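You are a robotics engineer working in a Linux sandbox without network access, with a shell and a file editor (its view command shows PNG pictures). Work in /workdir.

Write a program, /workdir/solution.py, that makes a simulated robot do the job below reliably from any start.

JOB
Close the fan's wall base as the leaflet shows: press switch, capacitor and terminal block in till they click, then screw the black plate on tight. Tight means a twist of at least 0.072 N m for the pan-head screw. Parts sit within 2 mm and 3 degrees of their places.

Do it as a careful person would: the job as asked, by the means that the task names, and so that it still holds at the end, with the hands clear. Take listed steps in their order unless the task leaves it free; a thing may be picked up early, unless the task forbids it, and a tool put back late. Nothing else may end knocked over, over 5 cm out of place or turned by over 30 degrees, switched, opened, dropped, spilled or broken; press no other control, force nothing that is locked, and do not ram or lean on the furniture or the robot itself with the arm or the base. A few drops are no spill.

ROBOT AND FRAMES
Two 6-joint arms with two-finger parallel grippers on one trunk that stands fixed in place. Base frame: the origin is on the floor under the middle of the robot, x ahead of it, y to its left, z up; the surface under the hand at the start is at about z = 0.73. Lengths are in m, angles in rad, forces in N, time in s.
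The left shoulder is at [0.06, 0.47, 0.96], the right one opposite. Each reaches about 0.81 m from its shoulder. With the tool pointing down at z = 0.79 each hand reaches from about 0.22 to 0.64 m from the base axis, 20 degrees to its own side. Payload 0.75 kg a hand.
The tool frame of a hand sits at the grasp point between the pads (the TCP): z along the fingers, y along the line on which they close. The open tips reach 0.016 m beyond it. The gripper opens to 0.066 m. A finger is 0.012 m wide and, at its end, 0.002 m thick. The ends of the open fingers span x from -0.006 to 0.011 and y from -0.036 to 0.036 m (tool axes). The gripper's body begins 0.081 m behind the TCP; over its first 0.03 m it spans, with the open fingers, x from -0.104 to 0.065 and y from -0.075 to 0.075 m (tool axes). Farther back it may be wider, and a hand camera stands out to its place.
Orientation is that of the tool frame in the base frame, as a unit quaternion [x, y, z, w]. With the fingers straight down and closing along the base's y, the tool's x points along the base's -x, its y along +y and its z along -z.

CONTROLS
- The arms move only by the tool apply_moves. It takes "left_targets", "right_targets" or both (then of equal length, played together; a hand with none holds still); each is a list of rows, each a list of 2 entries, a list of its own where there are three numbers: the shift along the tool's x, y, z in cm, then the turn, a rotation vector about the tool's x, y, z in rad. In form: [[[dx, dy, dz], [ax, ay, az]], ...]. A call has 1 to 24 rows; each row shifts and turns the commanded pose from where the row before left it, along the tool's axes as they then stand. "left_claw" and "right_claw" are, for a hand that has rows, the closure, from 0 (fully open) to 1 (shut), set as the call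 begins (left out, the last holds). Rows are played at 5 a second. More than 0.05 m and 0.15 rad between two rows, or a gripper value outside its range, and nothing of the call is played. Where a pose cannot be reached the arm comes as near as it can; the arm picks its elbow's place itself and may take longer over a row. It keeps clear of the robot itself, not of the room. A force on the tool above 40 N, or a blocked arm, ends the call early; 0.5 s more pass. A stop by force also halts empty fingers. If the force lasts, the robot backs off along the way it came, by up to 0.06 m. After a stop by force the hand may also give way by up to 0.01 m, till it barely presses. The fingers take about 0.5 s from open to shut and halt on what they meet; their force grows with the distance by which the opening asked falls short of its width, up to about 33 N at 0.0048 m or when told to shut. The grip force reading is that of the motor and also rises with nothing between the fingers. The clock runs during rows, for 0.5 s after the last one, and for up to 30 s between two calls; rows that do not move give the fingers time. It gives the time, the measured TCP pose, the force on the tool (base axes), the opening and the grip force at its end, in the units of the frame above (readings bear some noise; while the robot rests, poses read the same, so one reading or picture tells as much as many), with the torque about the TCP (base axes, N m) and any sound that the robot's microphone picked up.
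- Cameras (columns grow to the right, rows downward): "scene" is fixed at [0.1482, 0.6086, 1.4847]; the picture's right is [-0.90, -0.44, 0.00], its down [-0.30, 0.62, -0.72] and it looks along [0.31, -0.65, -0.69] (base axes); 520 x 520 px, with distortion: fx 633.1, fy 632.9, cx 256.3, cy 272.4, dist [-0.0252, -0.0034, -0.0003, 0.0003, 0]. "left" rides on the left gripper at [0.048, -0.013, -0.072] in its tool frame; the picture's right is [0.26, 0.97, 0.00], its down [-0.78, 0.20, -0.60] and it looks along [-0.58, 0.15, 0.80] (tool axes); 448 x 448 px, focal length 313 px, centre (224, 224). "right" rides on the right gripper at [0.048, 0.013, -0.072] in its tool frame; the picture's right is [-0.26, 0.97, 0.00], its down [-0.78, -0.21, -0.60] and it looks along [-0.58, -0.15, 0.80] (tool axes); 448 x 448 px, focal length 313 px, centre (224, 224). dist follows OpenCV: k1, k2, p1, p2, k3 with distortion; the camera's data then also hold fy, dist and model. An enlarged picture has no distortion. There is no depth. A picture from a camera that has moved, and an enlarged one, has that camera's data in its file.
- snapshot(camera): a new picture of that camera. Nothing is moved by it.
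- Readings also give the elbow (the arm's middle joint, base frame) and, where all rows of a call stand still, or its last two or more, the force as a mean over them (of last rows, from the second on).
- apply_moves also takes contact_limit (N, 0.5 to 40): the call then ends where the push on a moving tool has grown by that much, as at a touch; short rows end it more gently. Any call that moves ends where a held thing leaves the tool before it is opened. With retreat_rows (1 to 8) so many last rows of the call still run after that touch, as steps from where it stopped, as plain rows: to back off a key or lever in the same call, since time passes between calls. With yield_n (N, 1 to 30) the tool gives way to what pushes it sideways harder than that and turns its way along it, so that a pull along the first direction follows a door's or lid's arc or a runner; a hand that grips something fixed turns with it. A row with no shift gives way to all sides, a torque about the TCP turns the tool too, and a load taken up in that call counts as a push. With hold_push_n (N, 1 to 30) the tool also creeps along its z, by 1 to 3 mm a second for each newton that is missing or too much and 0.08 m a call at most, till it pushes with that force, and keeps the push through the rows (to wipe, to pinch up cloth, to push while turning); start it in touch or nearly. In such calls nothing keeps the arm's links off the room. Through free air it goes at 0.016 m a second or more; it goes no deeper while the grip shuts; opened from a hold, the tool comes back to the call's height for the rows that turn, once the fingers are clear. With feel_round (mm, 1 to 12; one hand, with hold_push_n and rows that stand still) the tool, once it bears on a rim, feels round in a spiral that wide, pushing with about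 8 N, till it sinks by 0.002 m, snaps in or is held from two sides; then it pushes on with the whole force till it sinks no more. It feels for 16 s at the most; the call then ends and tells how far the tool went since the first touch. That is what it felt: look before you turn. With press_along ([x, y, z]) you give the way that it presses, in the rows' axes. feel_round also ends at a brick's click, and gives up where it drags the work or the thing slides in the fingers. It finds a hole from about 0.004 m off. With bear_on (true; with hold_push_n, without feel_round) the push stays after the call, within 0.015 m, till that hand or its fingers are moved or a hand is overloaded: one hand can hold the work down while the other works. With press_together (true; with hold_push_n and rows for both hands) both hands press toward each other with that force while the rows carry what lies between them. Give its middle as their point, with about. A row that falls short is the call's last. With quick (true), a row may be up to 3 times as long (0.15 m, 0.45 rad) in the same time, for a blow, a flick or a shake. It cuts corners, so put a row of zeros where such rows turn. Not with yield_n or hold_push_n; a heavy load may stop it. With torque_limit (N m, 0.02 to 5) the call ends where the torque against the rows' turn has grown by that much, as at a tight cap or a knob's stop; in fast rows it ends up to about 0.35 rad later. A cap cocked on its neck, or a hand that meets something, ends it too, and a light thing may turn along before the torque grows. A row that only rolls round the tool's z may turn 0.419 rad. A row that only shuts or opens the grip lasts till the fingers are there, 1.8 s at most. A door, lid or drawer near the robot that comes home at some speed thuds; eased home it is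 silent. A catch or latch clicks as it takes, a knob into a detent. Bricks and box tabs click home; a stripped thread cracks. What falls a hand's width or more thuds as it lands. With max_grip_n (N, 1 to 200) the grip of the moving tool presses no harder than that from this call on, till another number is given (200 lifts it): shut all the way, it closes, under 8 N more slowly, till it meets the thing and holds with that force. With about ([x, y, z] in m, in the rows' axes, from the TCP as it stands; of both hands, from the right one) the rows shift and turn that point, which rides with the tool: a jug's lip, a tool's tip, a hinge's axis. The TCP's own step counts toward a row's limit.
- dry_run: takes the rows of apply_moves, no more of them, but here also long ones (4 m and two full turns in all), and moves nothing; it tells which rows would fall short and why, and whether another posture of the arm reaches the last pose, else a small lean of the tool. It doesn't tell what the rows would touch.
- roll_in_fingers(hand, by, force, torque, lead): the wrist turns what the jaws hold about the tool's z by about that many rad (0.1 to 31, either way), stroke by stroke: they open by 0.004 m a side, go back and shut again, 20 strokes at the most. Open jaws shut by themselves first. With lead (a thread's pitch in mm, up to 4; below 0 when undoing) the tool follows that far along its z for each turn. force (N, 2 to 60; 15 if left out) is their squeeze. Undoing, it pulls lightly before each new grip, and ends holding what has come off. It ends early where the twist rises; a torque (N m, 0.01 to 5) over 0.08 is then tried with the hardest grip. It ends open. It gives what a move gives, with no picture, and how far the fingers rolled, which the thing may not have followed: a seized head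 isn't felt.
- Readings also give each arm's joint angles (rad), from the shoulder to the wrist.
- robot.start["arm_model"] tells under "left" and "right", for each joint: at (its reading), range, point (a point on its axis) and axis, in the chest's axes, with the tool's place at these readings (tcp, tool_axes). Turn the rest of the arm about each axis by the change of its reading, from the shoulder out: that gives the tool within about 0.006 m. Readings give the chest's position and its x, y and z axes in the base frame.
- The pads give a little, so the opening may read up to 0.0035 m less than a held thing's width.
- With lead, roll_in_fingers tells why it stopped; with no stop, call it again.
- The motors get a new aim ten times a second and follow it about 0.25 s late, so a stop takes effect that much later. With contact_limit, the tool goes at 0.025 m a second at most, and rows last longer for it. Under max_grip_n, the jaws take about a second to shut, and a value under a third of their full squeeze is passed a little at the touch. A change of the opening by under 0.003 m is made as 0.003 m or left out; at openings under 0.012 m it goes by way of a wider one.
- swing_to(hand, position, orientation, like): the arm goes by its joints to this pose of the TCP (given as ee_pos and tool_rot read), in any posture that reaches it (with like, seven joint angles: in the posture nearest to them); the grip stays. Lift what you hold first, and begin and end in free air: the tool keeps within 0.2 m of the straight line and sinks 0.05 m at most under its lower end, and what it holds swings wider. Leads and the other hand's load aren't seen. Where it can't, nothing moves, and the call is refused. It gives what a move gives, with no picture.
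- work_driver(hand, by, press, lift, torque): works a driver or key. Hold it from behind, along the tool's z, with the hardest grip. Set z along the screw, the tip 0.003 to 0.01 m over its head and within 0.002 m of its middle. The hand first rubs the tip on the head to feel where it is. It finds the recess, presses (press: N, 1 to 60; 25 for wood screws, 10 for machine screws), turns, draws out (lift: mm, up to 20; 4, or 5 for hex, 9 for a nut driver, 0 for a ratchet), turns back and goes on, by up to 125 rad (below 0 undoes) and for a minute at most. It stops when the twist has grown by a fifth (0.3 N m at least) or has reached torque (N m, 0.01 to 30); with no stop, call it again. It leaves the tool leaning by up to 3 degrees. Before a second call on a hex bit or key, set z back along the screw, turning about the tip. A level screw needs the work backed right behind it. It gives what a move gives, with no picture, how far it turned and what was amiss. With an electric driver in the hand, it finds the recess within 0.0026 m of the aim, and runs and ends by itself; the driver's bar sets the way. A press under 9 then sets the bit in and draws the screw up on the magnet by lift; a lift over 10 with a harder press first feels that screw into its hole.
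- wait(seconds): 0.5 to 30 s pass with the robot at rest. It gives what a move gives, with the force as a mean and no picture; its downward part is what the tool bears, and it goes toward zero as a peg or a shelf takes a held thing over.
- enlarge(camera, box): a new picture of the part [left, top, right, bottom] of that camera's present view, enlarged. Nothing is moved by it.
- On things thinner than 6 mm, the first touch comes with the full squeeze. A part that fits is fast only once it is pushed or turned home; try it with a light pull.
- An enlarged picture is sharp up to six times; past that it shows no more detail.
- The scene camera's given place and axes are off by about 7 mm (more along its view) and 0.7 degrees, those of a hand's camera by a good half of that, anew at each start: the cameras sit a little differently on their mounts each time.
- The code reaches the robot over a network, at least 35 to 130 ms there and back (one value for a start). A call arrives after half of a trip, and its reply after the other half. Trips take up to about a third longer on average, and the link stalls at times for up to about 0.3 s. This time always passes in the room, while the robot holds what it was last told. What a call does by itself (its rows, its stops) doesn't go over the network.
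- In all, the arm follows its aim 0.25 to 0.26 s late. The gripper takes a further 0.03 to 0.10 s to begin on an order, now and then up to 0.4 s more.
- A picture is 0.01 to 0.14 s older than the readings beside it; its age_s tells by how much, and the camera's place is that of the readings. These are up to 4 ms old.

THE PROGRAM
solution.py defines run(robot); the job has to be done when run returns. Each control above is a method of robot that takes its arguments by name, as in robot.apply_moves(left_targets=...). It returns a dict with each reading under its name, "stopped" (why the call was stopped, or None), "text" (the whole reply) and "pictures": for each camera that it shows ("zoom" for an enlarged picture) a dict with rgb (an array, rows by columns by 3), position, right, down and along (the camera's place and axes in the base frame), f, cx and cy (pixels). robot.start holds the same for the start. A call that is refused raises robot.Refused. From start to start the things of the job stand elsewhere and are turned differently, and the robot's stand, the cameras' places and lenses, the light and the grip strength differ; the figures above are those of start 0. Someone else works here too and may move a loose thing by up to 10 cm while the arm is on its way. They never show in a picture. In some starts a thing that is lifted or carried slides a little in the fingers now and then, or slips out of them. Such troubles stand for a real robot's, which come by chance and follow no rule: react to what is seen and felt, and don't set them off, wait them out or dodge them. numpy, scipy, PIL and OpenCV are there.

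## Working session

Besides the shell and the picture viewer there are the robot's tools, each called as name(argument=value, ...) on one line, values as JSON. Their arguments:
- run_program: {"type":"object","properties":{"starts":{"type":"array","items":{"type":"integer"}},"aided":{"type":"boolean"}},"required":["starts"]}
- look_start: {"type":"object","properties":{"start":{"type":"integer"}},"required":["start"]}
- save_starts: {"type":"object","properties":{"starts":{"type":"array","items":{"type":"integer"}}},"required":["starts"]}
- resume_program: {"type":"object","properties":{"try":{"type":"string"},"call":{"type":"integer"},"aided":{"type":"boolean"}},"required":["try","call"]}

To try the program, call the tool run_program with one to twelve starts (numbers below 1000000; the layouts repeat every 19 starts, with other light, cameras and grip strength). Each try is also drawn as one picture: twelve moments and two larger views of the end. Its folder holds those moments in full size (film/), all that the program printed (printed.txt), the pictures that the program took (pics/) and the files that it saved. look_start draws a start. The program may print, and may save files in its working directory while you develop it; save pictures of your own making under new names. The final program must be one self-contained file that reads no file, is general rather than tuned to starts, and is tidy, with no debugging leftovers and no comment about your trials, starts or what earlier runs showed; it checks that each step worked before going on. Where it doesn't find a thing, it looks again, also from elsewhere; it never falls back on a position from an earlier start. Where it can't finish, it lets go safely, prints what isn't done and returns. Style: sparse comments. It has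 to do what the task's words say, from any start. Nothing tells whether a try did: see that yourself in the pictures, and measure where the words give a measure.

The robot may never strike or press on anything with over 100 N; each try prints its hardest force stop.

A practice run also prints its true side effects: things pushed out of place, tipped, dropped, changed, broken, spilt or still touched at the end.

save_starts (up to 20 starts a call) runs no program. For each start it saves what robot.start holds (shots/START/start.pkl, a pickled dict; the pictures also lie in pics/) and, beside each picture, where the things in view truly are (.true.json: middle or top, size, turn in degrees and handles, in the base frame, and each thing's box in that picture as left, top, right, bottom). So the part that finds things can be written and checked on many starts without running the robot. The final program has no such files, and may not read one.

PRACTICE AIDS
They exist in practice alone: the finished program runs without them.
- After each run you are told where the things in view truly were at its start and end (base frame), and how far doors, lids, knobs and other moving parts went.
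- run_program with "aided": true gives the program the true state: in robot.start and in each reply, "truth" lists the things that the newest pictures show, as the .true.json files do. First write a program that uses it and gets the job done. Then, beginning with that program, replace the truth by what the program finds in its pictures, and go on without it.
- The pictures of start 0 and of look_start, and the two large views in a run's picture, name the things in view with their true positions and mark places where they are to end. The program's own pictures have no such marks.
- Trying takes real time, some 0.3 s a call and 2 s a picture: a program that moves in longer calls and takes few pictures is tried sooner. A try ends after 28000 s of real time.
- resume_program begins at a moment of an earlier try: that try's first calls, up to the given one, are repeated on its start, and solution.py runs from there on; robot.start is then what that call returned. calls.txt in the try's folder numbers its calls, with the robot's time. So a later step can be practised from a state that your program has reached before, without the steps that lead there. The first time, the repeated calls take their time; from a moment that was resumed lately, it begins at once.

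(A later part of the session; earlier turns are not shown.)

```bash
cd /workdir && cat lib/d_types.py lib/e_world.py lib/z_dev.py
```

```text
BITE = 1.5 * MM


def turn(v):
    return frame(R=rot(v))


def grips_round(axis, width, spots):
    """Tool poses that close along an axis with the fingertips at the spots, from all sides; each with its width."""
    across = np.roll(axis, 1)
    return [(frame(spot, rot(axis * a) @ np.c_[np.cross(way * axis, across), way * axis, across]) @ frame(BITE * Z - TIP), width)
            for spot in spots for way in (1, -1) for a in np.arange(0, 360, 5) * DEG]


class Kind:
    """A sort of small thing. Its frame lies in its middle, z up as it is fitted, y along the housing."""

    def __init__(self, name, solids, tones, pitch, blob):
        self.name, self.solids, self.tones, self.pitch, self.blob = name, solids, tones, pitch, blob
        self.corners = np.vstack(solids)
        self.size = norm(self.corners).max()

    def set_grips(self, grips):
        self.grips, self.widths = (np.array(column) for column in zip(*grips))
        self.fitting = abs(self.grips[:, 2, 1]) < 0.5

    def edges(self, view, T, spacing=1.5):
        return list(zip(self.tones, silhouette(view, T, self.solids, spacing * self.pitch * view.scale(T[:3, 3]))))

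    def refine(self, views, T, spread=spread_of(2 * MM, 0.15), widest=None, sunk=0.0):
        """Fit a pose to the views, but for what lies below the level that the thing is sunk in."""
        def edges(view, T):
            return [(tone, E[carry(T, E[:, :3])[:, 2] > sunk]) for tone, E in self.edges(view, T)]

        return fit(edges, views, T, spread, np.geomspace(widest or 3 * self.pitch, 0.8 * self.pitch, 7))

    def search_in_fingers(self, views, T, tool, spread):
        """The pose of a held thing that may have slid or turned between the pads, and how well it fits."""
        pivot = moved(tool, tool[:3, :3] @ TIP)
        poses = [pivot @ turn(Y * a) @ inv(pivot) @ T for a in np.array([0, *np.outer(range(7, 60, 7), (1, -1)).ravel()]) * DEG]
        ranked = match(views, self.rough, poses, 1.6 * self.size, np.full(3, 5 * MM), self.pitch)
        T, _, share = max((self.refine(views, pose, spread) for _, pose in ranked[:3]), key=lambda result: result[2])
        return T, share

    def search(self, views, centre, window):
        """The best pose near a place, and how well it meets the views' edges."""
        poses = [moved(T, centre) for T in self.attitudes]
        ranked = match(views, self.rough, poses, 1.15 * self.reach, window, self.pitch)
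        fits = [self.refine(views, self.right_way_up(views, T)[0]) for _, T in ranked[:5]]
        T, _, share = max(fits, key=lambda result: result[2])
        return T, share, ranked[0][0]


class Part(Kind):
    plain, give = 0.25, 0.0

    def __init__(self, name, half, tone, solids, marks, seat, turns=2, clasps=(0, 1, 2)):
        super().__init__(name, solids, [tone] * len(solids), MM, (tone, 7 * MM, 0.1))
        self.half, self.marks = np.array(half) * MM, marks
        self.body, self.reach = box(*[(-h, h) for h in half]), norm(self.half)
        self.seat = frame(np.array([0, seat, SEAT_FLOOR + half[2]]) * MM)
        self.spins = [turn(Z * 2 * np.pi * i / turns) for i in range(turns)]
        sides = [turn(X * np.pi / 2), turn(Y * np.pi / 2)][:4 // turns]
        leans = [np.eye(4)] + [turn(heading(a) * tilt) for tilt in (0.3, 0.6) for a in np.arange(0, 6.2, 0.3 / tilt)]
        self.attitudes = [turn(Z * yaw) @ lean @ rest for rest in [np.eye(4), *sides] for lean in leans
                          for yaw in np.arange(0, 180, 9) * DEG]
        self.rests = [(T, T) for T in sides + [np.eye(4)] * (turns == 2)]
        self.set_grips([grip for i in clasps for grip in grips_round(np.eye(3)[i], 2 * self.half[i], self.spots(i))])

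    def spots(self, axis):
        room = np.clip(self.half - 6 * MM, 0, 6 * MM) * (np.arange(3) != axis)
        return np.unique(np.vstack([np.diag(room), -np.diag(room), 0 * room]), axis=0)

    def at_rest(self, T):
        k = abs(T[2, :3]).argmax()
        return np.eye(3)[k] * np.sign(T[2, k])

    def body_in(self, view, T):
        """Above 1 where the inside of its outline has its colour."""
        inside = view.mask([carry(T, 0.8 * self.body)]) > view.hidden
        r, g, b = np.median(view.rgb[inside], axis=0) + 5 if inside.sum() > 20 else (1, 1, 0.6)
        return {"dark": b / r / 0.66 * min(1, 150 / g), "yellow": g / b / 1.7, "blue": b / r / 1.2}[self.tones[0]]

    def rough(self, view, T):
        return [(self.tones[0], *silhouette(view, T, [self.body], 3 * MM * view.scale(T[:3, 3])))]

    def right_way_up(self, views, T):
        """Of a pose and its upturned twin, the one whose marks show more detail; and by how much."""
        scores = []
        for pose in (T, T @ turn(X * np.pi)):
            score = 0.0
            for view in views:
                eye = carry(inv(pose), view.pose[:3, 3])
                for normal, points in self.marks:
                    facing, places = unit(eye - points.mean(0)) @ normal, carry(pose, points)
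                    if facing > 0.3:
                        score += facing * np.mean((view.detail(places) - 0.08) * view.shows(view.project(places)))
            scores.append(score)
        return (T if scores[0] > scores[1] else T @ turn(X * np.pi)), abs(scores[0] - scores[1])


class Screw(Kind):
    plain, give = 0.3, 2 * MM

    def __init__(self):
        head = np.vstack([drum(4.5, (3.8, 6.4)), drum(3.4, (8,))])
        super().__init__("screw", [head, np.vstack([drum(2.35, (3.8, -7.2)), drum(1.75, (-8.2,))])], ["any"] * 2, 0.45 * MM,
                         ("light", 2.2 * MM, 0.04))
        self.reach = self.size
        self.spins = [turn(Z * a) for a in np.arange(0, 360, 15) * DEG]
        self.attitudes = [turn(Z * yaw) @ turn(X * tilt) for tilt in np.array([10, 30, 48, 63, 78, 93, 108, 124, 145, 175]) * DEG
                          for yaw in np.arange(0, 2 * np.pi, 9 * DEG / np.sin(tilt))]
        self.rests = [(turn(X * tilt * DEG), turn(X * 78 * DEG)) for tilt in (78, 100, 120)]
        self.set_grips(grips_round(X, 9 * MM, [Z * 5 * MM]) + grips_round(Z, 16 * MM, [0 * Z]))

    def at_rest(self, T):
        return -Z if T[2, 2] < -0.9 else unit(T[2, :3] * (1, 1, 0)) * np.sin(78 * DEG) + Z * np.cos(78 * DEG)

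    def body_in(self, view, T):
        """Above 1 where the inside of its outline glitters."""
        points = carry(T, np.outer(np.arange(-6, 7), Z * MM))
        return np.percentile(view.detail(points) * view.shows(view.project(points)), 30) / 0.17

    def rough(self, view, T):
        return self.edges(view, T, 3)

    def right_way_up(self, views, T):
        """The pose, spun so that its x lies level."""
        return T @ turn(Z * np.arctan2(-T[2, 0], T[2, 1])), np.inf


def on_both_faces(x, ys, zs):
    return [(side * X, box((side * x,), ys, zs)) for side in (-1, 1)]


SWITCH = Part("switch", (16.8, 16.8, 9.8), "dark",
              [box((-16.8, 16.8), (-16.8, 16.8), (-9.8, 9.8)), drum(12, (9.8, 13)), drum(3, (-9.8, -27.5), n=12)],
              [(Z, drum(12.5, (11,), n=16)), *((heading(a), drum(3, (-19, -23, -27), n=4)) for a in np.arange(4) * np.pi / 2)],
              60.5, turns=4, clasps=(0, 1))
SWITCH.tones[2], SWITCH.blob = "any", ("grey", 7 * MM, 0.1)
CAPACITOR = Part("capacitor", (6.9, 17.9, 11.9), "yellow", [box((-6.9, 6.9), (-17.9, 17.9), (-11.9, 11.9))],
                 on_both_faces(7, range(-13, 14, 2), (5.5, 7.5)), 6)
TERMINAL = Part("terminal block", (8, 20, 11), "blue",
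                [box((-8, 8), (-20, 20), (-11, 6)), *(box((-8, 8), (y - 1, y + 1), (6, 11)) for y in (-19, -6.3, 6.3, 19))],
                [(Z, box((-3, 0, 3), range(-16, 17, 2), (8,))), *on_both_faces(8, range(-16, 17, 2), (6, 7.5))], -48)
SCREW = Screw()
PARTS = SWITCH, CAPACITOR, TERMINAL


class Thing:
    def __init__(self, kind, pose):
        self.kind, self.pose = kind, pose

    @property
    def place(self):
        return self.pose[:3, 3]

    def solids(self):
        return [carry(self.pose, corners) for corners in self.kind.solids]
# What stands in the way

def hull_points(corners, spacing):
    """Points on the faces of a box."""
    low, high = corners.min(0), corners.max(0)
    grid = np.array(list(itertools.product(*(np.linspace(a, b, 2 + int((b - a) / spacing)) for a, b in zip(low, high)))))
    return grid[(np.isclose(grid, low) | np.isclose(grid, high)).any(1)]


def finger_points(gap):
    """Points on the fingers' ends, and on the rest of them."""
    ends, rest = [], []
    for side in (-1, 1):
        sections = finger_sections(gap, side)
        rings = np.concatenate([sections, (sections[:, [0, 1, 3, 2]] + sections[:, [1, 3, 2, 0]]) / 2], 1)
        ends += list(np.linspace(rings[0], rings[1], 12))
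        rest += list(rings[1:]) + list((rings[1:-1] + rings[2:]) / 2)
    return np.vstack(ends), np.vstack(rest)


GRIPPER = (box((-27, 20), (-75, 75), (-81, -112)), box((-104, -58), (-32, 32), (-90, -135)),
           box((40, 64), (-24, 24), (-70, -92)))
BODY = np.vstack([hull_points(corners, 0.016) for corners in GRIPPER])
BULK = np.vstack([*GRIPPER, box((4,), (-25, 25), (10, -35))])


class World:
    """A map of heights over the table."""

    ORIGIN, CELLS = np.array([0.0, -0.8]), (1600, 1000)

    def __init__(self):
        self.heights = np.full(self.CELLS, TABLE, np.float32)
        self.add(box((0, 185), (-600, 600), (855,)))
        self.finish()

    def copy(self):
        twin = World.__new__(World)
        twin.heights = self.heights.copy()
        return twin

    def cells(self, points):
        return (points[..., :2] - self.ORIGIN) / MM

    def add(self, corners, wall=0):
        """Raise the map to the top of a convex solid, or of a wall of some mm along its outline."""
        uv = self.cells(corners)
        low = np.clip(uv.min(0) - wall - 2, 0, None).astype(int)
        patch = self.heights[low[1]:max(int(uv[:, 1].max()) + wall + 3, 0), low[0]:max(int(uv[:, 0].max()) + wall + 3, 0)]
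        if patch.size:
            mask, hull = np.zeros(patch.shape, np.uint8), cv2.convexHull(np.round((uv - low) * 8).astype(np.int32))
            if wall:
                cv2.polylines(mask, [hull], True, 1, wall - 1, shift=3)
            else:
                cv2.fillConvexPoly(mask, hull, 1, shift=3)
            patch[mask > 0] = np.maximum(patch[mask > 0], corners[:, 2].max())

    def finish(self):
        self.near, self.wide = (cv2.dilate(self.heights, np.ones((n, n), np.uint8)) for n in (3, 13))
        return self

    def level(self, points, heights=None):
        uv = np.clip(self.cells(points) + 0.5, 0, np.array(self.CELLS[::-1]) - 1).astype(int)
        return (self.heights if heights is None else heights)[uv[..., 1], uv[..., 0]]

    def above(self, points, wide=False):
        return points[..., 2] - self.level(points, self.wide if wide else self.near)

    def rooms(self, tools, gap):
        """The height over the map of the fingers' ends, and of the rest of the gripper, at these poses."""
        ends, rest = finger_points(gap)
        return self.above(carry(tools, ends)).min(1), self.above(carry(tools, np.vstack([rest, BODY])), True).min(1)

    def room(self, tools, gap):
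        ends, rest = self.rooms(tools, gap)
        return np.minimum(ends, rest - 4 * MM)

    def hides(self, point, sights):
        """Which sights to a point the map blocks."""
        return (self.above(point - sights[:, None] * np.arange(24, 120, 3)[:, None] * MM, True) < 0).any(1)
import os, pickle, sys, time
np.set_printoptions(suppress=True, linewidth=200, precision=2)
LOGF = [None]
def log(*a):
    print(*[round(float(x), 3) if isinstance(x, (float, np.floating)) else x for x in a], file=LOGF[0] or sys.stdout, flush=True)
def overlay(view, points=(), k=1.5, im=None, col=(255, 0, 0)):
    if im is None: im = cv2.resize(np.clip(view.rgb, 0, 255).astype(np.uint8), None, fx=k, fy=k, interpolation=cv2.INTER_CUBIC)
    if len(points):
        for u, v in (view.project(points) + .5) * k - .5:
            if 0 <= u < im.shape[1] - 1 and 0 <= v < im.shape[0] - 1: cv2.circle(im, (int(u * 8), int(v * 8)), 9, col, -1, cv2.LINE_AA, 3)
    return im
def sheet(name, ims, cols=4):
    ims = list(ims)
    while len(ims) % cols: ims.append(ims[0] * 0)
    cv2.imwrite(name, np.vstack([np.hstack(ims[i:i + cols]) for i in range(0, len(ims), cols)])[..., ::-1])
KEPT = []; TRUTH = {}
def keep(rig, s, tag, **more):
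    KEPT.append(dict(tag=tag, side=s.arm.side, q=s.q, gap=s.gap, tool=s.tool, places=rig.places.copy(), mount=s.arm.mount, errors=s.arm.errors,
        views=[dict(rgb=np.clip(v.rgb * s.arm.white + .5, 0, 255).astype(np.uint8), f=v.f, cx=v.centre[0] + .5, cy=v.centre[1] + .5, pose=v.pose) for v in s.views], truth=SPY[0].truth if SPY[0] else None, white=s.arm.white, **more))
SPY = [None]
class Spy:
    """Wraps the robot: counts calls, remembers the truth, logs sounds and stops."""
    def __init__(self, robot):
        self.robot, self.start, self.Refused, self.n, self.truth, self.time = robot, robot.start, robot.Refused, 0, robot.start.get('truth'), 0; SPY[0] = self
    def __getattr__(self, name):
        def call(**k):
            self.n += 1; r = getattr(self.robot, name)(**k)
            if r.get('truth'): self.truth = r['truth']
            self.time = r.get('time', self.time); self.last = r
            extra = [l for l in r['text'].splitlines() if l.strip() and not l.startswith(('left_', 'right_', 'time', 'chest', 'truth', 'left joints', 'right joints')) and name not in ('snapshot', 'enlarge')]
            if extra and VERBOSE[0]: log('  [%d %s t=%.0f]' % (self.n, name, self.time), ' / '.join(extra)[:400])
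            return r
        return call
VERBOSE = [True]
def save(job, name):
    import io
    class P(pickle.Pickler):
        def persistent_id(self, o):
            if isinstance(o, Spy): return 'robot'
            if isinstance(o, World): return 'world'
            if isinstance(o, Kind): return o.name
            if isinstance(o, View): return 'view'
            if isinstance(o, type) and o.__name__ in globals() and o is globals()[o.__name__] and o.__module__ not in ('numpy', 'builtins'): return 'class ' + o.__name__
    f = io.BytesIO(); P(f).dump(job); open(name + '.ck', 'wb').write(f.getvalue()); log('checkpoint', name, 'call', SPY[0].n, 'time', SPY[0].time)
def restore(robot):
    import io, base64
    class U(pickle.Unpickler):
        def persistent_load(self, k):
            if k.startswith('class '): return globals()[k[6:]]
            return {'robot': robot, 'world': None, 'view': None, **{o.name: o for o in globals().values() if isinstance(o, Kind)}}[k]
    job = U(io.BytesIO(base64.b64decode(STATE))).load()
    for shot, *_ in job.rig.sightings: shot.views = []
    job.bench.chart(); return job
def keep_view(view, tag, points=(), **more):
    KEPT.append(dict(tag=tag, views=[dict(rgb=np.clip(view.rgb + .5, 0, 255).astype(np.uint8), f=view.f, cx=view.centre[0] + .5, cy=view.centre[1] + .5, pose=view.pose)], points=points, white=1.0, call=SPY[0].n if SPY[0] else 0, **more))
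def screw_truth(pose):
    T = [t for t in SPY[0].truth or [] if t['name'] == 'pan-head screw' and norm(np.array(t['centre']) - pose[:3, 3]) < .025]
    return [(t['centre'][2], t['yaw'], t['tilt']) for t in T]
def near_truth(pose):
    T = [(norm(np.array(t['centre']) - pose[:3, 3]), t) for t in (SPY[0].truth if SPY[0] else None) or [] if any(k in t['name'] for k in ('head screw', 'switch', 'capac', 'terminal'))]
    if not T: return ''
    d, t = min(T, key=lambda a: a[0])
    return '<%s %.0fmm tilt %d>' % (t['name'].split()[-1], d / MM, t['tilt']) if d < .025 else '<nothing>'
```

```bash
cd /workdir && cat lib/f_rig.py
```

```text
# The robot: moving, looking, and calibrating both arms on the housing

ARM_SPREAD = np.r_[0.025, 0.02, 0.03, 0.05, 0.035, 0.07, 0, 0.001, 0.001, 0.004, 0.004, 0.01,
                   np.full(3, 0.3 * MM), np.full(3, 0.003), 1.5 * MM]
JITTER = np.repeat([[0.4 * MM, 0.0015, 0.1 * MM, 0.002], [0.4 * MM, 0.0015, 0.1 * MM, 0.0003]], 3, 1)
HOUSING, BOARD = 0, 1


def parking(arm):
    return frame((0.34, -0.4 * arm.sign, 0.99), leaning(0.25 * arm.sign, 0))


class Shot:
    """The pictures that a hand's camera takes from one place."""

    def __init__(self, robot, arm):
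        self.robot, self.arm, self.q, self.gap = robot, arm, arm.q.copy(), arm.gap
        self.tool = arm.pose()
        self.views = []

    def add(self, picture):
        view = View(picture, self.tool @ self.arm.lens(), self.arm.white)
        view.hide_fingers(self.tool, self.gap, 0.7 * MM)
        self.views.append(view)
        return view

    def whole(self):
        return self.add(self.robot.snapshot(camera=self.arm.side)["pictures"][self.arm.side])

    def zoom(self, point, radius):
        v = carry(inv(self.tool @ self.arm.lens()), point)
        f = self.arm.f / max(v[2], 0.02)
        half = int(np.clip(radius * f, 38, 224))
        left, top = (int(c) for c in np.clip(224 + f * v[:2] - half, 0, 448 - 2 * half))
        reply = self.robot.enlarge(camera=self.arm.side, box=[left, top, left + 2 * half, top + 2 * half])
        return self.add(reply["pictures"]["zoom"])

    def place(self, tool):
        self.tool = tool
        for view in self.views:
            view.pose = tool @ self.arm.lens()


class Rig:
    def __init__(self, robot):
        self.robot = robot
        self.left, self.right = self.arms = Arm("left", robot.start), Arm("right", robot.start)
        self.places = np.array([(0.5, -0.1, 0.0)] * 2)
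        self.doubt = np.diag(np.r_[ARM_SPREAD, ARM_SPREAD, np.zeros(6)] ** 2)
        self.unsettle(0.1, 0.2, MM)
        self.world = World()
        self.clicked = False

    @property
    def housing(self):
        return flat_frame(*self.places[HOUSING])

    @property
    def board(self):
        return flat_frame(*self.places[BOARD])

    def other(self, arm):
        return self.right if arm is self.left else self.left

    def take(self, reply):
        for arm in self.arms:
            arm.read(reply)
        self.clicked |= bool(re.search(r"heard:.*(snap|click)", reply["text"]))
        return reply

    def swing(self, arm, command):
        T = arm.chain(command)[2]
        self.take(self.robot.swing_to(hand=arm.side, position=T[:3, 3].tolist(), like=np.insert(command, 2, 0).tolist(),
                                      orientation=Rotation.from_matrix(T[:3, :3]).as_quat().tolist()))
        arm.command = command

    def reset(self, arm):
        """Give an arm a known command where it stands."""
        try:
            self.swing(arm, arm.aim(arm.q, np.zeros(6)))
        except self.robot.Refused:
            arm.command = arm.q.copy()
        arm.lead = np.zeros(6)

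    def play(self, paths, gap=None, rest=0, **options):
        """Run the arms' commands through lists of joint vectors, all of one length."""
        rows = {arm: [] for arm in paths}
        for commands in zip(*paths.values()):
            n = max(arm.rows_to(command) for arm, command in zip(paths, commands))
            for arm, command in zip(paths, commands):
                poses = [arm.chain(c)[2] for c in np.linspace(arm.command, command, n + 1)]
                rows[arm] += [(twist(inv(a) @ b).reshape(2, 3) * [[100], [1]]).round(8).tolist() for a, b in zip(poses, poses[1:])]
                arm.command = command
        for arm in paths:
            rows[arm] += [[[0, 0, 0], [0, 0, 0]]] * rest
            if gap is not None:
                options[arm.side + "_claw"] = float(np.clip(1 - gap / WIDEST, 0, 1))
        for i in range(0, len(rows[arm]), 24):
            reply = self.take(self.robot.apply_moves(**{a.side + "_targets": r[i:i + 24] for a, r in rows.items()}, **options))
            if reply["stopped"]:
                for arm in paths:
                    self.reset(arm)
                raise Trouble(f"a move was stopped: {reply['stopped']}")
        return reply

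    @staticmethod
    def commands(arm, course):
        """Commands that lead an arm along a course of readings, and the way each joint goes last."""
        commands, way, mark = [], np.zeros(6), arm.q.copy()
        for q in course:
            going = abs(q - mark) > 0.0008
            way, mark = np.where(going, np.sign(q - mark), way), np.where(going, q, mark)
            commands.append(np.where(way != 0, arm.aim(q, way), arm.command))
        return commands, way

    def follow(self, arm, course, free=True, **options):
        commands, way = self.commands(arm, course)
        reply = self.play({arm: commands}, **options)
        arm.lead = np.where(way != 0, way * arm.band(arm.q), arm.lead)
        if free:
            arm.learn(course[-1], way)
        return reply

    def glide(self, arm, T, pace=20 * MM, **options):
        """Move the tool straight to a pose, at a pace per row."""
        here = arm.pose()
        step = twist(inv(here) @ T)
        n = 1 + int(max(norm(step[:3]) / pace, norm(step[3:]) / 0.1))
        return self.follow(arm, [arm.joints(blend(here, T, (i + 1) / n)) for i in range(n)], **options)

    def shift(self, arm, by, rows=1, **options):
        """Shift the command without turning it, which the arm follows most finely."""
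        T, lag, q = moved(arm.chain(arm.command)[2], arm.errors[18] * Z), arm.command - arm.q, arm.q
        reply = self.play({arm: [arm.solve(moved(T, by * (i + 1) / rows)) for i in range(rows)]}, **options)
        band, gone = arm.band(q), arm.q - q
        arm.lead = np.where(abs(gone) > 0.0015, np.sign(gone) * band, np.clip(arm.lead + arm.command - arm.q - lag, -band, band))
        return reply

    def creep(self, arm, step, point=TIP, **options):
        by = arm.shift_for(step, point)
        return self.shift(arm, by, 1 + int(norm(by) / (3 * MM)), rest=1, **options)

    def settle(self, arm, goal, point=TIP, within=0.6 * MM, tries=4, height=0.5):
        """Bring a point of the tool to a place close by; height is the weight of a miss in z."""
        for _ in range(tries):
            miss = goal - carry(arm.pose(), point)
            if norm(miss * (1, 1, height)) < within:
                break
            self.creep(arm, 0.9 * miss, point)

    def lower(self, arm, goal, point=TIP, within=0.8 * MM):
        """Bring a point of the tool straight down to a goal."""
        for height in (22, 16, 10, 5, 2):
            if carry(arm.pose(), point)[2] > goal[2] + (height + 2) * MM:
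                self.settle(arm, goal + Z * height * MM, point, within * (1.2 + height / 10), 2)
        self.settle(arm, goal, point, within)

    def lean_on(self, arm, forces, point=TIP, start=None, rows=3):
        """Bear on what the tool touches with about these forces, one after the other."""
        q, commands = arm.q if start is None else start, [arm.command]
        for force in np.atleast_2d(forces):
            give = arm.jacobian(q, point)[:3].T @ force / STIFFNESS
            commands += list(np.linspace(commands[-1], arm.aim(q, np.sign(give) * (abs(give) > 0.002)) + give, rows + 1)[1:])
        arm.lead = np.clip(commands[-1] - arm.aim(q, np.zeros(6)), -arm.band(q), arm.band(q))
        return self.play({arm: commands[1:]}, rest=1)

    def wiggle(self, arm, push, point, start, sideways):
        """Bear down and nudge to all sides, so that a held thing finds its seat."""
        self.lean_on(arm, [sideways * heading(a) - Z * push for a in np.arange(9) * np.pi / 4] + [-Z * push], point, start, 2)

    def jaws(self, arm, gap, **options):
        return self.play({arm: [arm.command]}, gap=gap, rest=2, **options)

    def find_lens(self, arm, picture):
        """Place a hand's camera on its gripper by the outline of the open fingers. Tells if they were seen."""
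        view, edges = View(picture, arm.mount), finger_edges(arm.gap)
        T, _, share = fit(lambda *_: [("dark", edges)], [view], np.eye(4), spread_of(3 * MM, 0.007),
                          np.array([2, 1.5, 1, 0.6, 0.4, 0.3]) * MM, match_fingers(view, edges))
        log("lens", arm.side, twist(T) * 1000, share)  # dbg
        if share > 0.55:
            arm.mount, arm.lens_found = inv(T) @ arm.mount, True
        return arm.lens_found

    def state(self):
        return np.r_[self.left.errors, self.right.errors, self.places.ravel()]

    def sighted(self, shot, which, x):
        """A thing's pose in a shot's camera under a state; its slope by the state, and the scatter about it."""
        first = 19 * self.arms.index(shot.arm)
        own = np.r_[first:first + 19, np.arange(3) + 38 + 3 * which]
        middle = frame(Z * 0.05 * (which == HOUSING))

        def seen(v):
            camera = shot.arm.pose(shot.q, v[:19]) @ from_twist(v[22:28]) @ shot.arm.lens(v[:19])
            return inv(camera) @ flat_frame(*v[19:22]) @ middle @ from_twist(v[28:]) @ inv(middle)

        v = np.r_[x[own], np.zeros(12)]
        T, J = seen(v), np.zeros((6, len(x)))
        slope = np.array([twist(inv(T) @ seen(v + d)) for d in np.eye(len(v)) * 1e-4]).T / 1e-4
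        J[:, own] = slope[:, :22]
        return T, J, slope[:, 22:] * JITTER[which] ** 2 @ slope[:, 22:].T

    def register(self, shot, edges, which=HOUSING):
        """Fit the housing or the board in a shot, and correct its place and the arm's model. Tells if it was seen."""
        shot.place(shot.arm.pose(shot.q))
        _, J, scatter = self.sighted(shot, which, self.state())
        expected, spread = flat_frame(*self.places[which]), J @ self.doubt @ J.T + scatter
        unsure = np.sqrt(np.trace(spread[:2, :2]) + 0.01 * spread[5, 5])
        guess = find_shell(shot.views[0], expected, spread, unsure) if which == HOUSING and unsure > 4 * MM else None
        reaches = [r * MM for r in (7, 5, 4, 3, 2.5, 2, 1.5, 1, 0.7, 0.5) if r * MM < 3 * unsure + MM]
        T, information, share = fit(edges, shot.views, expected, spread, reaches, guess)
        surprise = twist(inv(expected) @ T)
        odd = np.sqrt(surprise @ np.linalg.solve(spread, surprise))
        log("register", shot.arm.side, which, "unsure %.1f share %.2f odd %.1f" % (unsure / MM, share, odd))  # dbg
        if share < 0.5 or odd > 7:
            return False
        noise = np.linalg.inv(information + np.eye(6))
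        self.sightings.append((shot, which, inv(shot.views[0].pose) @ T, noise))
        self.adjust()
        shot.place(flat_frame(*self.places[which]) @ inv(T) @ shot.tool)
        if len(self.sightings) > 14:
            self.unsettle(0, 0)
        return True

    def adjust(self):
        """Solve for the arms' errors and the places from the sightings since the things last moved."""
        x0, doubt = self.prior
        x = self.state()
        for _ in range(3):
            slopes, misses, noises = [], [], []
            for shot, which, seen, noise in self.sightings:
                T, J, scatter = self.sighted(shot, which, x)
                slopes.append(J)
                misses.append(twist(inv(T) @ seen))
                noises.append(noise + scatter)
            J = np.vstack(slopes)
            gain = doubt @ J.T @ np.linalg.inv(J @ doubt @ J.T + block_diag(*noises))
            step = x0 + gain @ (np.concatenate(misses) + J @ (x - x0)) - x
            x = x + step
            if abs(step).max() < 0.003:
                break
        self.left.errors, self.right.errors, self.places = x[:19], x[19:38], x[38:].reshape(2, 3)
        self.doubt = doubt - gain @ J @ doubt

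    def unsettle(self, shift, turn, play=0.0):
        """Allow for the board having slid with the housing, and for the housing's play in its cradle."""
        self.doubt = (self.doubt + self.doubt.T) / 2
        self.doubt[38:, 38:] += np.kron(np.ones((2, 2)), np.diag([shift, shift, turn]) ** 2)
        self.doubt[38:41, 38:41] += np.diag([play, play, play / 0.1]) ** 2
        self.prior, self.sightings = (self.state(), self.doubt), []

    def clearance(self, arm, q):
        """The room between an arm at these readings and all else."""
        other = self.other(arm)
        T = arm.pose(q)
        own, others = (np.vstack([a.limbs(j), carry(a.pose(j), BULK)]) for a, j in ((arm, q), (other, other.q)))
        room = [self.world.room(T[None], arm.gap)[0], self.world.above(own[:LIMB_POINTS], True).min() - 0.04,
                norm(own[:, None] - others).min() - 0.07]
        if arm.held is not None:
            room.append(self.world.above(carry(T, arm.held), True).min())
        return min(room)

    def route(self, arm, goal):
        """A course of readings to a goal, raised at the shoulder where it has to be."""
        n = 5 + int(abs(goal - arm.q).max() / 0.1)
        share = np.arange(1, n + 1) / n
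        ends = self.clearance(arm, arm.q), self.clearance(arm, goal)
        needed = np.minimum(0.025, np.minimum(ends[0] + 0.04 * share, ends[1] + 0.04 * (1 - share)) - 2 * MM)
        direct = arm.q + share[:, None] * (goal - arm.q)
        for rise in (0, 0.08, 0.16, 0.3, 0.5):
            lift = rise * np.eye(6)[1]
            if all(self.clearance(arm, q - lift) >= need for q, need in zip(direct, needed)):
                return list(direct) if rise == 0 else [arm.q - lift, *(direct - lift), goal - lift / 2, goal]
        raise Trouble(f"the {arm.side} arm finds no free way")

    def travel(self, arm, T, **options):
        self.follow(arm, self.route(arm, arm.joints(T)), **options)

    def rise(self, arm, height=0.045, pace=10 * MM):
        """Lift the tool, as straight up as the arm's reach allows."""
        T = arm.pose()
        inward = unit((arm.shoulder - T[:3, 3]) * (1, 1, 0))
        ways = [moved(T, height * (Z + k * inward)) for k in (0, 0.2, 0.5)] + [moved(T, Z * height / 2)]
        self.glide(arm, next((way for way in ways if arm.slack(way) > 0), T), pace=pace, rest=1)

    def park(self, arm):
        if norm(twist(inv(parking(arm)) @ arm.pose())) > 0.05:
            self.travel(arm, parking(arm))

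    def shadow(self, arm, target, sights):
        """Which sights to a target pass through a hand."""
        points = carry(inv(arm.pose()), target - sights[:, None] * np.arange(10, 160, 8)[:, None] * MM) - TIP
        return ((abs(points[..., 2] + 0.1) < 0.105) & (norm(points[..., :2]) < 0.015 - 0.7 * points[..., 2])).any(1)

    def vantage(self, arm, target, distance, side=(0, 0, 1), roll=None, avoid=(), pixel=(215, 190)):
        """The way to a place where the camera sees a target from about the given side, not along earlier sights."""
        sights = np.array([-Z] + [heading(a) * np.sin(b) - Z * np.cos(b)
                                  for b in np.arange(10, 71, 10) * DEG for a in np.arange(0, 360, 20) * DEG])
        cost = angle(-sights, np.array(side, float)) + sum(2 * np.maximum(0, 0.6 - angle(sights, sight)) for sight in avoid)
        cost += 2 * (self.world.hides(target, sights) | self.shadow(self.other(arm), target, sights))
        k, rolls, farther = (grid.ravel() for grid in np.meshgrid(range(len(sights)), np.arange(0, 360, 15) * DEG, (0, 0.04, 0.08)))
        right = unit(np.cross(sights[k], np.c_[np.cos(rolls), np.sin(rolls), 0 * rolls]))
        T = np.tile(np.eye(4), (len(k), 1, 1))
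        T[:, :3, :3] = np.stack([right, np.cross(sights[k], right), sights[k]], -1)
        T[:, :3, 3] = target - (distance + farther)[:, None] * sights[k]
        T = T @ from_twist(np.array([0, 0, 0, pixel[1] - 224, 224 - pixel[0], 0]) / 313) @ inv(arm.lens())
        slack, q = arm.slack(T), arm.solve(T)
        cost = cost[k] + 8 * farther + 0.05 * np.nan_to_num(abs(q - arm.q).sum(1)) - np.minimum(slack, 0.25)
        if roll is not None:
            cost += 0.5 * abs(wrap(rolls - roll))
        for k in np.argsort(cost + 100 * (slack < 0.08))[:1200]:
            if slack[k] >= 0.08 and self.clearance(arm, q[k] - arm.errors[:6]) > 0.02:
                try:
                    return self.route(arm, arm.joints(T[k]))
                except Trouble:
                    continue
        raise Trouble(f"the {arm.side} camera cannot be brought to look")

    def look(self, arm, target, distance, **wishes):
        self.follow(arm, self.vantage(arm, target, distance, **wishes), gap=None if arm.held is not None else WIDEST, rest=2)
        return Shot(self.robot, arm)
```

```bash
cd /workdir && cat lib/g_bench.py lib/h_hand.py
```

```text
# What lies where

class Bench:
    """Knows the things on the table, and looks for them."""

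    def __init__(self, robot):
        self.robot, self.rig = robot, Rig(robot)
        self.home = None
        self.loose, self.fitted = [], []
        self.plate, self.closed = None, False
        self.lost = None

    def chart(self, without=None):
        """Redraw the map of heights from what is known."""
        rig, world = self.rig, World()
        home = rig.board if self.home is None else self.home
        places = [carry(inv(home), thing.place) / MM for thing in self.loose]
        foot = max([120] + [min(x + 25, 150) for x, y, _ in places if y < 250])
        for z in range(20, 290, 20):
            world.add(carry(home, box((foot + 0.33 * (z - 20), 400), (-300, 240), (z,))))
        for ys in ((255, 520), (-560, -270)):
            world.add(carry(home, box((max(foot, 140), 400), ys, (60,))))
        for corners in FIXTURES:
            world.add(carry(rig.board, corners))
        for corners in INSIDE + (LID if self.closed else []):
            world.add(carry(rig.housing, corners))
        world.add(carry(rig.housing, pear(1.5, RIM)[:, :3]), wall=4)
        for corners in self.solids(without) + ([] if self.plate is None else [carry(self.plate, solid) for solid in LID]):
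            world.add(corners)
        rig.world = world.finish()

    def solids(self, without=None):
        return ([carry(self.rig.housing, corners) for thing in self.fitted for corners in thing.solids()]
                + [corners for thing in self.loose if thing is not without for corners in thing.solids()])

    def housing_edges(self, view, T):
        if self.closed:
            return CLOSED_EDGES
        return [("light", open_housing_edges(len(self.fitted)))]

    def view_housing(self, arm, distance, **wishes):
        middle = carry(self.rig.housing, Z * 0.05)
        shot = self.rig.look(arm, middle, distance, **wishes)
        shot.whole()
        shot.zoom(middle, 0.12)
        seen = self.rig.register(shot, self.housing_edges)
        if seen and arm.white.min() == 1:
            view = shot.views[-1]
            uv = view.project(carry(self.rig.housing, box((-32, -26, 26, 32), range(-30, 70, 5), (21,))))
            colour = np.median(sample(view.rgb, uv[view.shows(uv)]), axis=0)
            arm.white = colour / colour.mean()
            log("white", arm.white, colour)  # dbg
        self.chart()
        return seen

    def find_housing(self, arm, looks=1):
        """Measure the housing's place anew, from farther off each time that it is not where it was."""
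        sides = Z, (-0.5, -0.5 * arm.sign, 1), (-0.4, 0.3 * arm.sign, 1)
        misses = 0
        self.rig.unsettle(3 * MM, 0.015, MM)
        for side in sides * 3:
            if self.view_housing(arm, 0.24 + 0.02 * misses, side=side):
                looks -= 1
                if looks <= 0:
                    return
            else:
                misses, looks = misses + 1, 2
                self.rig.unsettle(0.012 * misses, 0.05 * misses, MM)
        raise Trouble("the housing is nowhere to be seen")

    def glance(self, arm):
        """Correct the housing's place from where a hand stands, past what it holds."""
        shot = Shot(self.robot, arm)
        view = shot.whole()
        view.hidden |= view.mask([carry(shot.tool, arm.held)], 6)
        self.rig.unsettle(MM, 0.005, 0.5 * MM)
        self.rig.register(shot, self.housing_edges)
        keep(self.rig, shot, "glance")  # dbg

    def has_fitted(self, kind):
        return any(thing.kind is kind for thing in self.fitted)

    def missing(self, kind):
        return (4 if kind is SCREW else 1) - sum(thing.kind is kind for thing in self.loose + self.fitted)

    def notice(self, shot, kind, anywhere):
        """Add the things of a kind that a shot newly shows; unless they may be anywhere, off the housing only."""
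        rig, view = self.rig, shot.views[0]
        tone, size, floor = kind.blob
        known = [*(carry(rig.board, corners) for corners in DRIVER), *self.solids()] + [carry(rig.housing, SHELL)] * (not anywhere)
        scale = view.f / (view.pose[2, 3] - TABLE)
        covered = view.mask(known, 2 * MM * scale)
        for tone in sorted({tone, kind.tones[0] if anywhere and kind is not SCREW else tone}):
            for uv in blobs(view, tone, size * scale, floor, covered)[:3 + 2 * self.missing(kind) + 4 * anywhere]:
                ray = np.vstack([view.on_level(uv, TABLE + z * MM + 0.5 * kind.reach) for z in range(62 if anywhere else 19, -1, -1)])
                place = ray[np.argmax(ray[:, 2] - 0.5 * kind.reach < rig.world.level(ray) + MM)]
                ground = rig.world.level(place)
                on_table = place[0] > 0.19 and place[1] < self.home[1, 3] + 0.57
                if not (self.missing(kind) and (on_table or ground > TABLE + MM) and ground < TABLE + (0.065 if anywhere else 0.035)):
                    continue
                zoom = shot.zoom(place, 1.8 * kind.size)
                pose, share, score = kind.search([zoom], place, (0.6 * kind.reach, 0.6 * kind.reach, 0))
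                log("notice", kind.name, place * 1000, "share %.2f score %.2f body %.2f" % (share, score, kind.body_in(zoom, pose)), near_truth(pose))  # dbg
                new = all(norm(thing.place - pose[:3, 3]) > 6 * MM for thing in self.loose)
                if new and share > 0.5 and score > kind.plain and kind.body_in(zoom, pose) > 1:
                    self.loose.append(Thing(kind, pose))
                    self.chart()

    def survey(self, done):
        """Look over the table from place after place, first where a thing was lost, till enough is found."""
        rig = self.rig
        spots = [carry(rig.board, (0, y, 0.015)) for y in (0.19, 0.33)]
        spots += [np.array([x, self.home[1, 3] + y, 0.745]) for x in (self.home[0, 3] + 0.09, 0.28) for y in (0.2, 0.34)]
        spots += [carry(rig.board, (x, y, 0.015)) for y in (0.26, 0.1, 0.4, -0.06) for x in (0.11, -0.11)]
        if self.lost is not None:
            near = np.r_[self.lost[:2], min(rig.world.level(self.lost), TABLE + 0.06) + 0.01]
            spots += [carry(rig.housing, (0, y, 0.04)) for y in (0.06, -0.06)]
            spots = [near] + sorted(spots, key=lambda spot: norm(spot - near))
        for side, spot in itertools.product((Z, (-0.4, 0.4, 1), (0.2, -0.5, 1)), spots):
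            if done():
                return
            shot = rig.look(rig.left, spot, 0.25, side=side)
            shot.whole()
            rig.register(shot, board_edges, BOARD)
            self.chart()
            for kind in (*PARTS, SCREW):
                if self.missing(kind):
                    self.notice(shot, kind, self.lost is not None and self.closed == (kind is SCREW))
            keep(rig, shot, "survey")  # dbg

    def locate(self, thing):
        """Measure a thing's pose from several sides. Tells whether it is still there."""
        rig, kind, views, sights = self.rig, thing.kind, [], []
        self.chart(thing)
        for side in (Z, (-0.7, 0.4, 1), (-0.4, -0.7, 1), (0.6, 0.3, 0.8), (-1, 0, 0.7)):
            shot = rig.look(rig.left, thing.place, 0.16, side=side, avoid=sights)
            views.append(shot.zoom(thing.place, 1.3 * kind.size + 0.01))
            keep(rig, shot, "close", kind=kind.name, pose=thing.pose)  # dbg
            sights.append(unit(thing.place - views[-1].pose[:3, 3]))
            if len(views) >= 3:
                pose, share, score = kind.search(views, thing.place, (0.01, 0.01, 0.012))
                sure = kind.right_way_up(views, pose)[1]
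                log("locate", kind.name, pose[:3, 3] * 1000, pose[:3, 2], "share %.2f score %.2f sure %.2f" % (share, score, sure), near_truth(pose))  # dbg
                if share < 0.4:
                    break
                if share > 0.55 and sure > 0.1 or len(views) == 5:
                    thing.pose = self.grounded(kind, pose)
                    return True
        self.loose.remove(thing)
        self.lost = thing.place
        self.chart()
        return False

    def grounded(self, kind, pose):
        """A measured pose, made to rest on what lies under it."""
        tilt = np.cross(kind.at_rest(pose), pose[2, :3])
        if norm(tilt) < 5 * DEG:
            pose = pose @ turn(tilt)
        corners = carry(pose, kind.corners)
        gaps = corners[:, 2] - self.rig.world.level(corners)
        gaps = gaps[abs(gaps) < 4 * MM]
        log("grounded", norm(tilt) / DEG, gaps.min() / MM if len(gaps) else None)  # dbg
        return moved(pose, -Z * gaps.min()) if len(gaps) else pose

    def find(self, kind):
        """A loose thing of a kind, freshly measured."""
        for _ in range(5):
            self.survey(lambda: any(thing.kind is kind for thing in self.loose))
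            thing = next((thing for thing in self.loose if thing.kind is kind), None)
            if thing is None:
                break
            if self.locate(thing):
                return thing
        raise Trouble(f"the {kind.name} is nowhere to be seen")
# Picking up and putting down

OPENING = 9 * MM


class Hand:
    """Handles the small things with the left arm."""

    def __init__(self, bench):
        self.bench, self.rig, self.arm = bench, bench.rig, bench.rig.left
        self.thing = self.hold = None
        self.misses = []

    def ease(self, kind, pose, among=True):
        """How easy each grip is on a thing at a pose: 1 at best, below 0 where it cannot be had."""
        tools, ease = pose @ kind.grips, np.full(len(kind.grips), -1.0)
        k = np.nonzero(among & (tools[:, 2, 2] < -0.55))[0]
        slack = np.minimum(self.arm.slack(tools[k]), self.arm.slack(moved(tools[k], Z * 0.045))) - 0.03
        for width in np.unique(kind.widths[k[slack > 0]]):
            chosen = (slack > 0) & (kind.widths[k] == width)
            T = tools[k[chosen]]
            ends, rest = self.rig.world.rooms(T, width + OPENING)
            wider = self.rig.world.above(carry(T, finger_points(width + OPENING + 5 * MM)[0]), False).min(1)
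            margins = slack[chosen] / 0.15, (ends + kind.give) / (2.5 * MM - 0.7 * kind.give), (rest - 3 * MM) / (8 * MM)
            least = np.minimum(np.min(margins, 0), 1)
            ease[k[chosen]] = least * np.where(least > 0, (1 - 0.3 * (wider < -kind.give)) * (0.85 - 0.15 * T[:, 2, 2]), 1)
        for miss in self.misses:
            alike = (norm(tools[:, :3, 3] - miss[:3, 3]) < 0.015) & ((tools[:, :3, :3] * miss[:3, :3]).sum((1, 2)) > 2.9)
            ease[alike & (ease > 0)] *= 0.3
        return ease * (1 - 0.1 * norm(carry(kind.grips, TIP[None] - BITE * Z)[:, 0]) / (6 * MM) * (kind is not SCREW))

    def clearings(self):
        """Some free, level places where a thing can be put down and taken anew."""
        world = self.rig.world
        spots = np.array([(x, y, 0) for x in np.arange(0.3, 0.62, 0.02) for y in np.arange(0.12, 0.44, 0.02)])
        rings = spots[:, None] + np.vstack([drum(r, (0,), n=20) for r in (0, 8, 17, 27)])
        levels = world.level(rings, world.wide)
        spots[:, 2] = levels[:, 0]
        board = carry(inv(self.rig.board), spots) / MM
        safe = np.where(spots[:, 2] > TABLE + MM, board[:, 1] < 370, spots[:, 1] < self.bench.home[1, 3] + 0.5)
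        spots = spots[(np.ptp(world.level(rings), axis=1) < MM) & (levels.max(1) < spots[:, 2] + MM) & (spots[:, 2] < TABLE + 0.012) & safe]
        crowd = np.maximum(0, world.level(spots[:, None] + np.vstack([drum(r, (0,)) for r in (45, 70, 110)]), world.wide) - spots[:, 2:])
        chosen = []
        for spot in spots[np.argsort(crowd.mean(1) + 0.03 * norm(spots - (0.45, 0.25, TABLE)))]:
            if len(chosen) < 3 and all(norm(spot - other) > 0.07 for other in chosen):
                chosen.append(spot)
        return chosen

    def plan(self, thing, goals, content):
        """The thing's pose, a grip on it, and where to put it on the way to a goal; None for the goal itself."""
        kind = thing.kind
        poses = [thing.pose @ spin for spin in (kind.spins if kind is SCREW and abs(thing.pose[2, 2]) > 0.9 else kind.spins[:1])]
        eases = np.array([self.ease(kind, pose) for pose in poses])
        here, spin = eases.max(0), eases.argmax(0)
        last = np.max([self.ease(kind, goal, kind.fitting) for goal in goals], 0)
        options = [(np.minimum(here, last), None)]
        if options[0][0].max() < content:
            stages = []
            for spot, (release, rest), yaw in itertools.product(self.clearings(), kind.rests, np.arange(0, 360, 20) * DEG):
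                put, lying = (moved(turn(Z * yaw) @ T, spot - Z * carry(T, kind.corners)[:, 2].min()) for T in (release, rest))
                stages += [(put @ s, lying @ s) for s in (kind.spins if kind is not SCREW else kind.spins[:1])]
            takes = [self.ease(kind, lying, last > 0) for _, lying in stages]
            onward = np.array([np.minimum(take, last).max() for take in takes])
            for (put, _), value in zip(stages, onward):
                if value > 0:
                    options.append((0.5 * np.minimum(np.minimum(here, self.ease(kind, put, here > 0)), value), put))
            if max(value.max() for value, _ in options) <= 0:
                options += [(0.2 * np.minimum(here, self.ease(kind, put, here > 0)), put) for put, _ in stages]
        values, put = max(options, key=lambda option: option[0].max())
        k = values.argmax()
        log("plan", kind.name, "direct %.2f chosen %.2f here %.2f last %.2f" % (options[0][0].max(), values[k], here.max(), last.max()),  # dbg
            "lean %.0f" % (np.arccos(-(poses[spin[k]] @ kind.grips[k])[2, 2]) / DEG), None if put is None else twist(put))  # dbg
        if values[k] <= 0:
            raise Trouble(f"the {kind.name} cannot be gripped where it lies")
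        return poses[spin[k]], k, put

    def pick(self, thing, pose, k):
        rig, arm, kind = self.rig, self.arm, thing.kind
        grip, width = kind.grips[k], kind.widths[k]
        rig.travel(arm, moved(pose @ grip, Z * 0.045), gap=width + OPENING)
        rig.glide(arm, moved(pose @ grip, Z * (kind.reach + 0.006)), pace=10 * MM, rest=1)
        shot = Shot(self.bench.robot, arm)
        spread = spread_along(pose, np.eye(4), (2 * MM, 2 * MM, 0.8 * MM, 0.01, 0.01, 0.03))
        seen, _, share = kind.refine([shot.zoom(pose[:3, 3], 1.5 * kind.size)], pose, spread, 4 * MM)
        keep(rig, shot, "pregrasp", kind=kind.name, pose=seen)  # dbg
        log("pregrasp", (seen - pose)[:3, 3] * 1000, "share %.2f" % share)  # dbg
        if share < 0.35:
            raise Trouble(f"the {kind.name} is not where it was")
        tool = moved(pose @ grip, (seen - pose)[:3, 3] * (1, 1, 0))
        tool = moved(tool, Z * np.clip(0.3 * MM - rig.world.rooms(tool[None], width + OPENING)[0][0], 0, kind.give + MM))
        self.misses.append(tool)
        rig.lower(arm, carry(tool, TIP))
        rig.jaws(arm, 0.0)
        log("grip %.1f of %.1f" % (arm.gap / MM, width / MM), (carry(arm.pose(), TIP) - carry(tool, TIP)) * 1000)  # dbg
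        if not width - 4 * MM < arm.gap < width + 3 * MM:
            raise Trouble(f"the fingers did not close on the {kind.name}")
        self.thing, self.hold = thing, inv(arm.pose()) @ moved(pose, (seen - pose)[:3, 3])
        self.hold[1, 3] = inv(grip)[1, 3]
        self.bench.loose.remove(thing)
        self.bench.chart()
        rig.rise(arm)
        self.check_hold()
        self.misses.pop()

    def check_hold(self):
        """Measure how the thing sits in the fingers."""
        arm, kind = self.arm, self.thing.kind
        shot = Shot(self.bench.robot, arm)
        pose = shot.tool @ self.hold
        view = shot.zoom(pose[:3, 3], 1.3 * kind.size)
        spread = spread_along(pose, shot.tool, (2 * MM, 0.4 * MM, 2 * MM, 0.03, 0.1, 0.04))
        seen, _, share = kind.refine([view], pose, spread, 4 * MM)
        if share < 0.6:
            log("hold doubtful %.2f" % share)  # dbg
            seen, share = max((seen, share), kind.search_in_fingers([view], pose, shot.tool, spread), key=lambda result: result[1])
        keep(self.rig, shot, "hold", kind=kind.name, pose=seen)  # dbg
        log("hold", twist(inv(shot.tool) @ seen @ inv(self.hold))[3:] / DEG, ((inv(shot.tool) @ seen) - self.hold)[:3, 3] * 1000, "share %.2f gap %.1f" % (share, arm.gap / MM))  # dbg
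        if share < 0.35 or arm.gap < 3 * MM:
            raise Trouble(f"the {kind.name} has slipped")
        self.hold = inv(shot.tool) @ seen
        arm.held = carry(self.hold, kind.corners)

    def bring(self, pose, rise):
        """Carry the thing to some height over a pose, and look at it there."""
        self.rig.travel(self.arm, moved(pose, Z * max(rise + 0.015, 0.045)) @ inv(self.hold))
        self.rig.glide(self.arm, moved(pose, Z * rise) @ inv(self.hold), pace=10 * MM, rest=1)
        self.check_hold()
        tool = pose @ inv(self.hold)
        ends, rest = self.rig.world.rooms(tool[None], self.arm.gap)
        log("bring slack %.2f ends %.1f rest %.1f" % (self.arm.slack(tool), ends[0] / MM, rest[0] / MM))  # dbg
        if self.arm.slack(tool) < 0 or ends[0] < -4 * MM or rest[0] < -2 * MM:
            raise Trouble(f"the {self.thing.kind.name} has shifted in the fingers")

    def let_go(self):
        rig, arm = self.rig, self.arm
        pose = arm.pose() @ self.hold
        rig.jaws(arm, arm.gap + OPENING)
        thing, self.thing, arm.held = self.thing, None, None
        thing.pose = pose
        rig.rise(arm, pace=8 * MM)
        return thing

    def put_down(self, pose):
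        self.bring(pose, 0.012)
        self.rig.glide(self.arm, moved(pose, Z * 0.008) @ inv(self.hold))
        self.rig.lower(self.arm, pose[:3, 3], self.hold[:3, 3], 1.5 * MM)
        self.bench.loose.insert(0, self.let_go())
        self.bench.chart()

    def get_free(self):
        """After a mishap: lay down what is still held, or note where it was lost."""
        rig, arm = self.rig, self.arm
        if self.thing is None:
            return
        self.bench.lost = carry(arm.pose(), TIP)
        if arm.gap > 3 * MM:
            rig.rise(arm)
            for spot, yaw in itertools.product(self.clearings(), np.array([0, 30, -30, 60, -60, 90, -90]) * DEG):
                tool = turn(Z * yaw) @ arm.pose()
                solid = carry(tool, np.vstack([carry(self.hold, self.thing.kind.corners), finger_points(arm.gap)[0], BODY]))
                tool = moved(tool, spot + Z * MM - np.r_[carry(tool, TIP)[:2], solid[:, 2].min()])
                if min(arm.slack(tool), arm.slack(moved(tool, Z * 0.045))) > 0 and rig.world.room(tool[None], arm.gap)[0] > -5 * MM:
                    rig.travel(arm, moved(tool, Z * 0.045))
                    rig.glide(arm, tool, pace=6 * MM, free=False)
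                    self.bench.loose.insert(0, self.let_go())
                    return
        self.forget()

    def forget(self):
        self.thing = self.arm.held = None

    def fetch(self, kind, goals):
        """Take up a thing of a kind in a grip that lets it be fitted at one of the goals."""
        for content in (0.5, 0.15, 0.02, 0.02, 0.02):
            thing = self.bench.find(kind)
            pose, k, put = self.plan(thing, goals(), content)
            self.pick(thing, pose, k)
            if put is None:
                return max(goals(), key=lambda goal: self.ease(kind, goal, np.arange(len(kind.grips)) == k)[k])
            self.put_down(put)
        raise Trouble(f"the {kind.name} cannot be turned upright")
```

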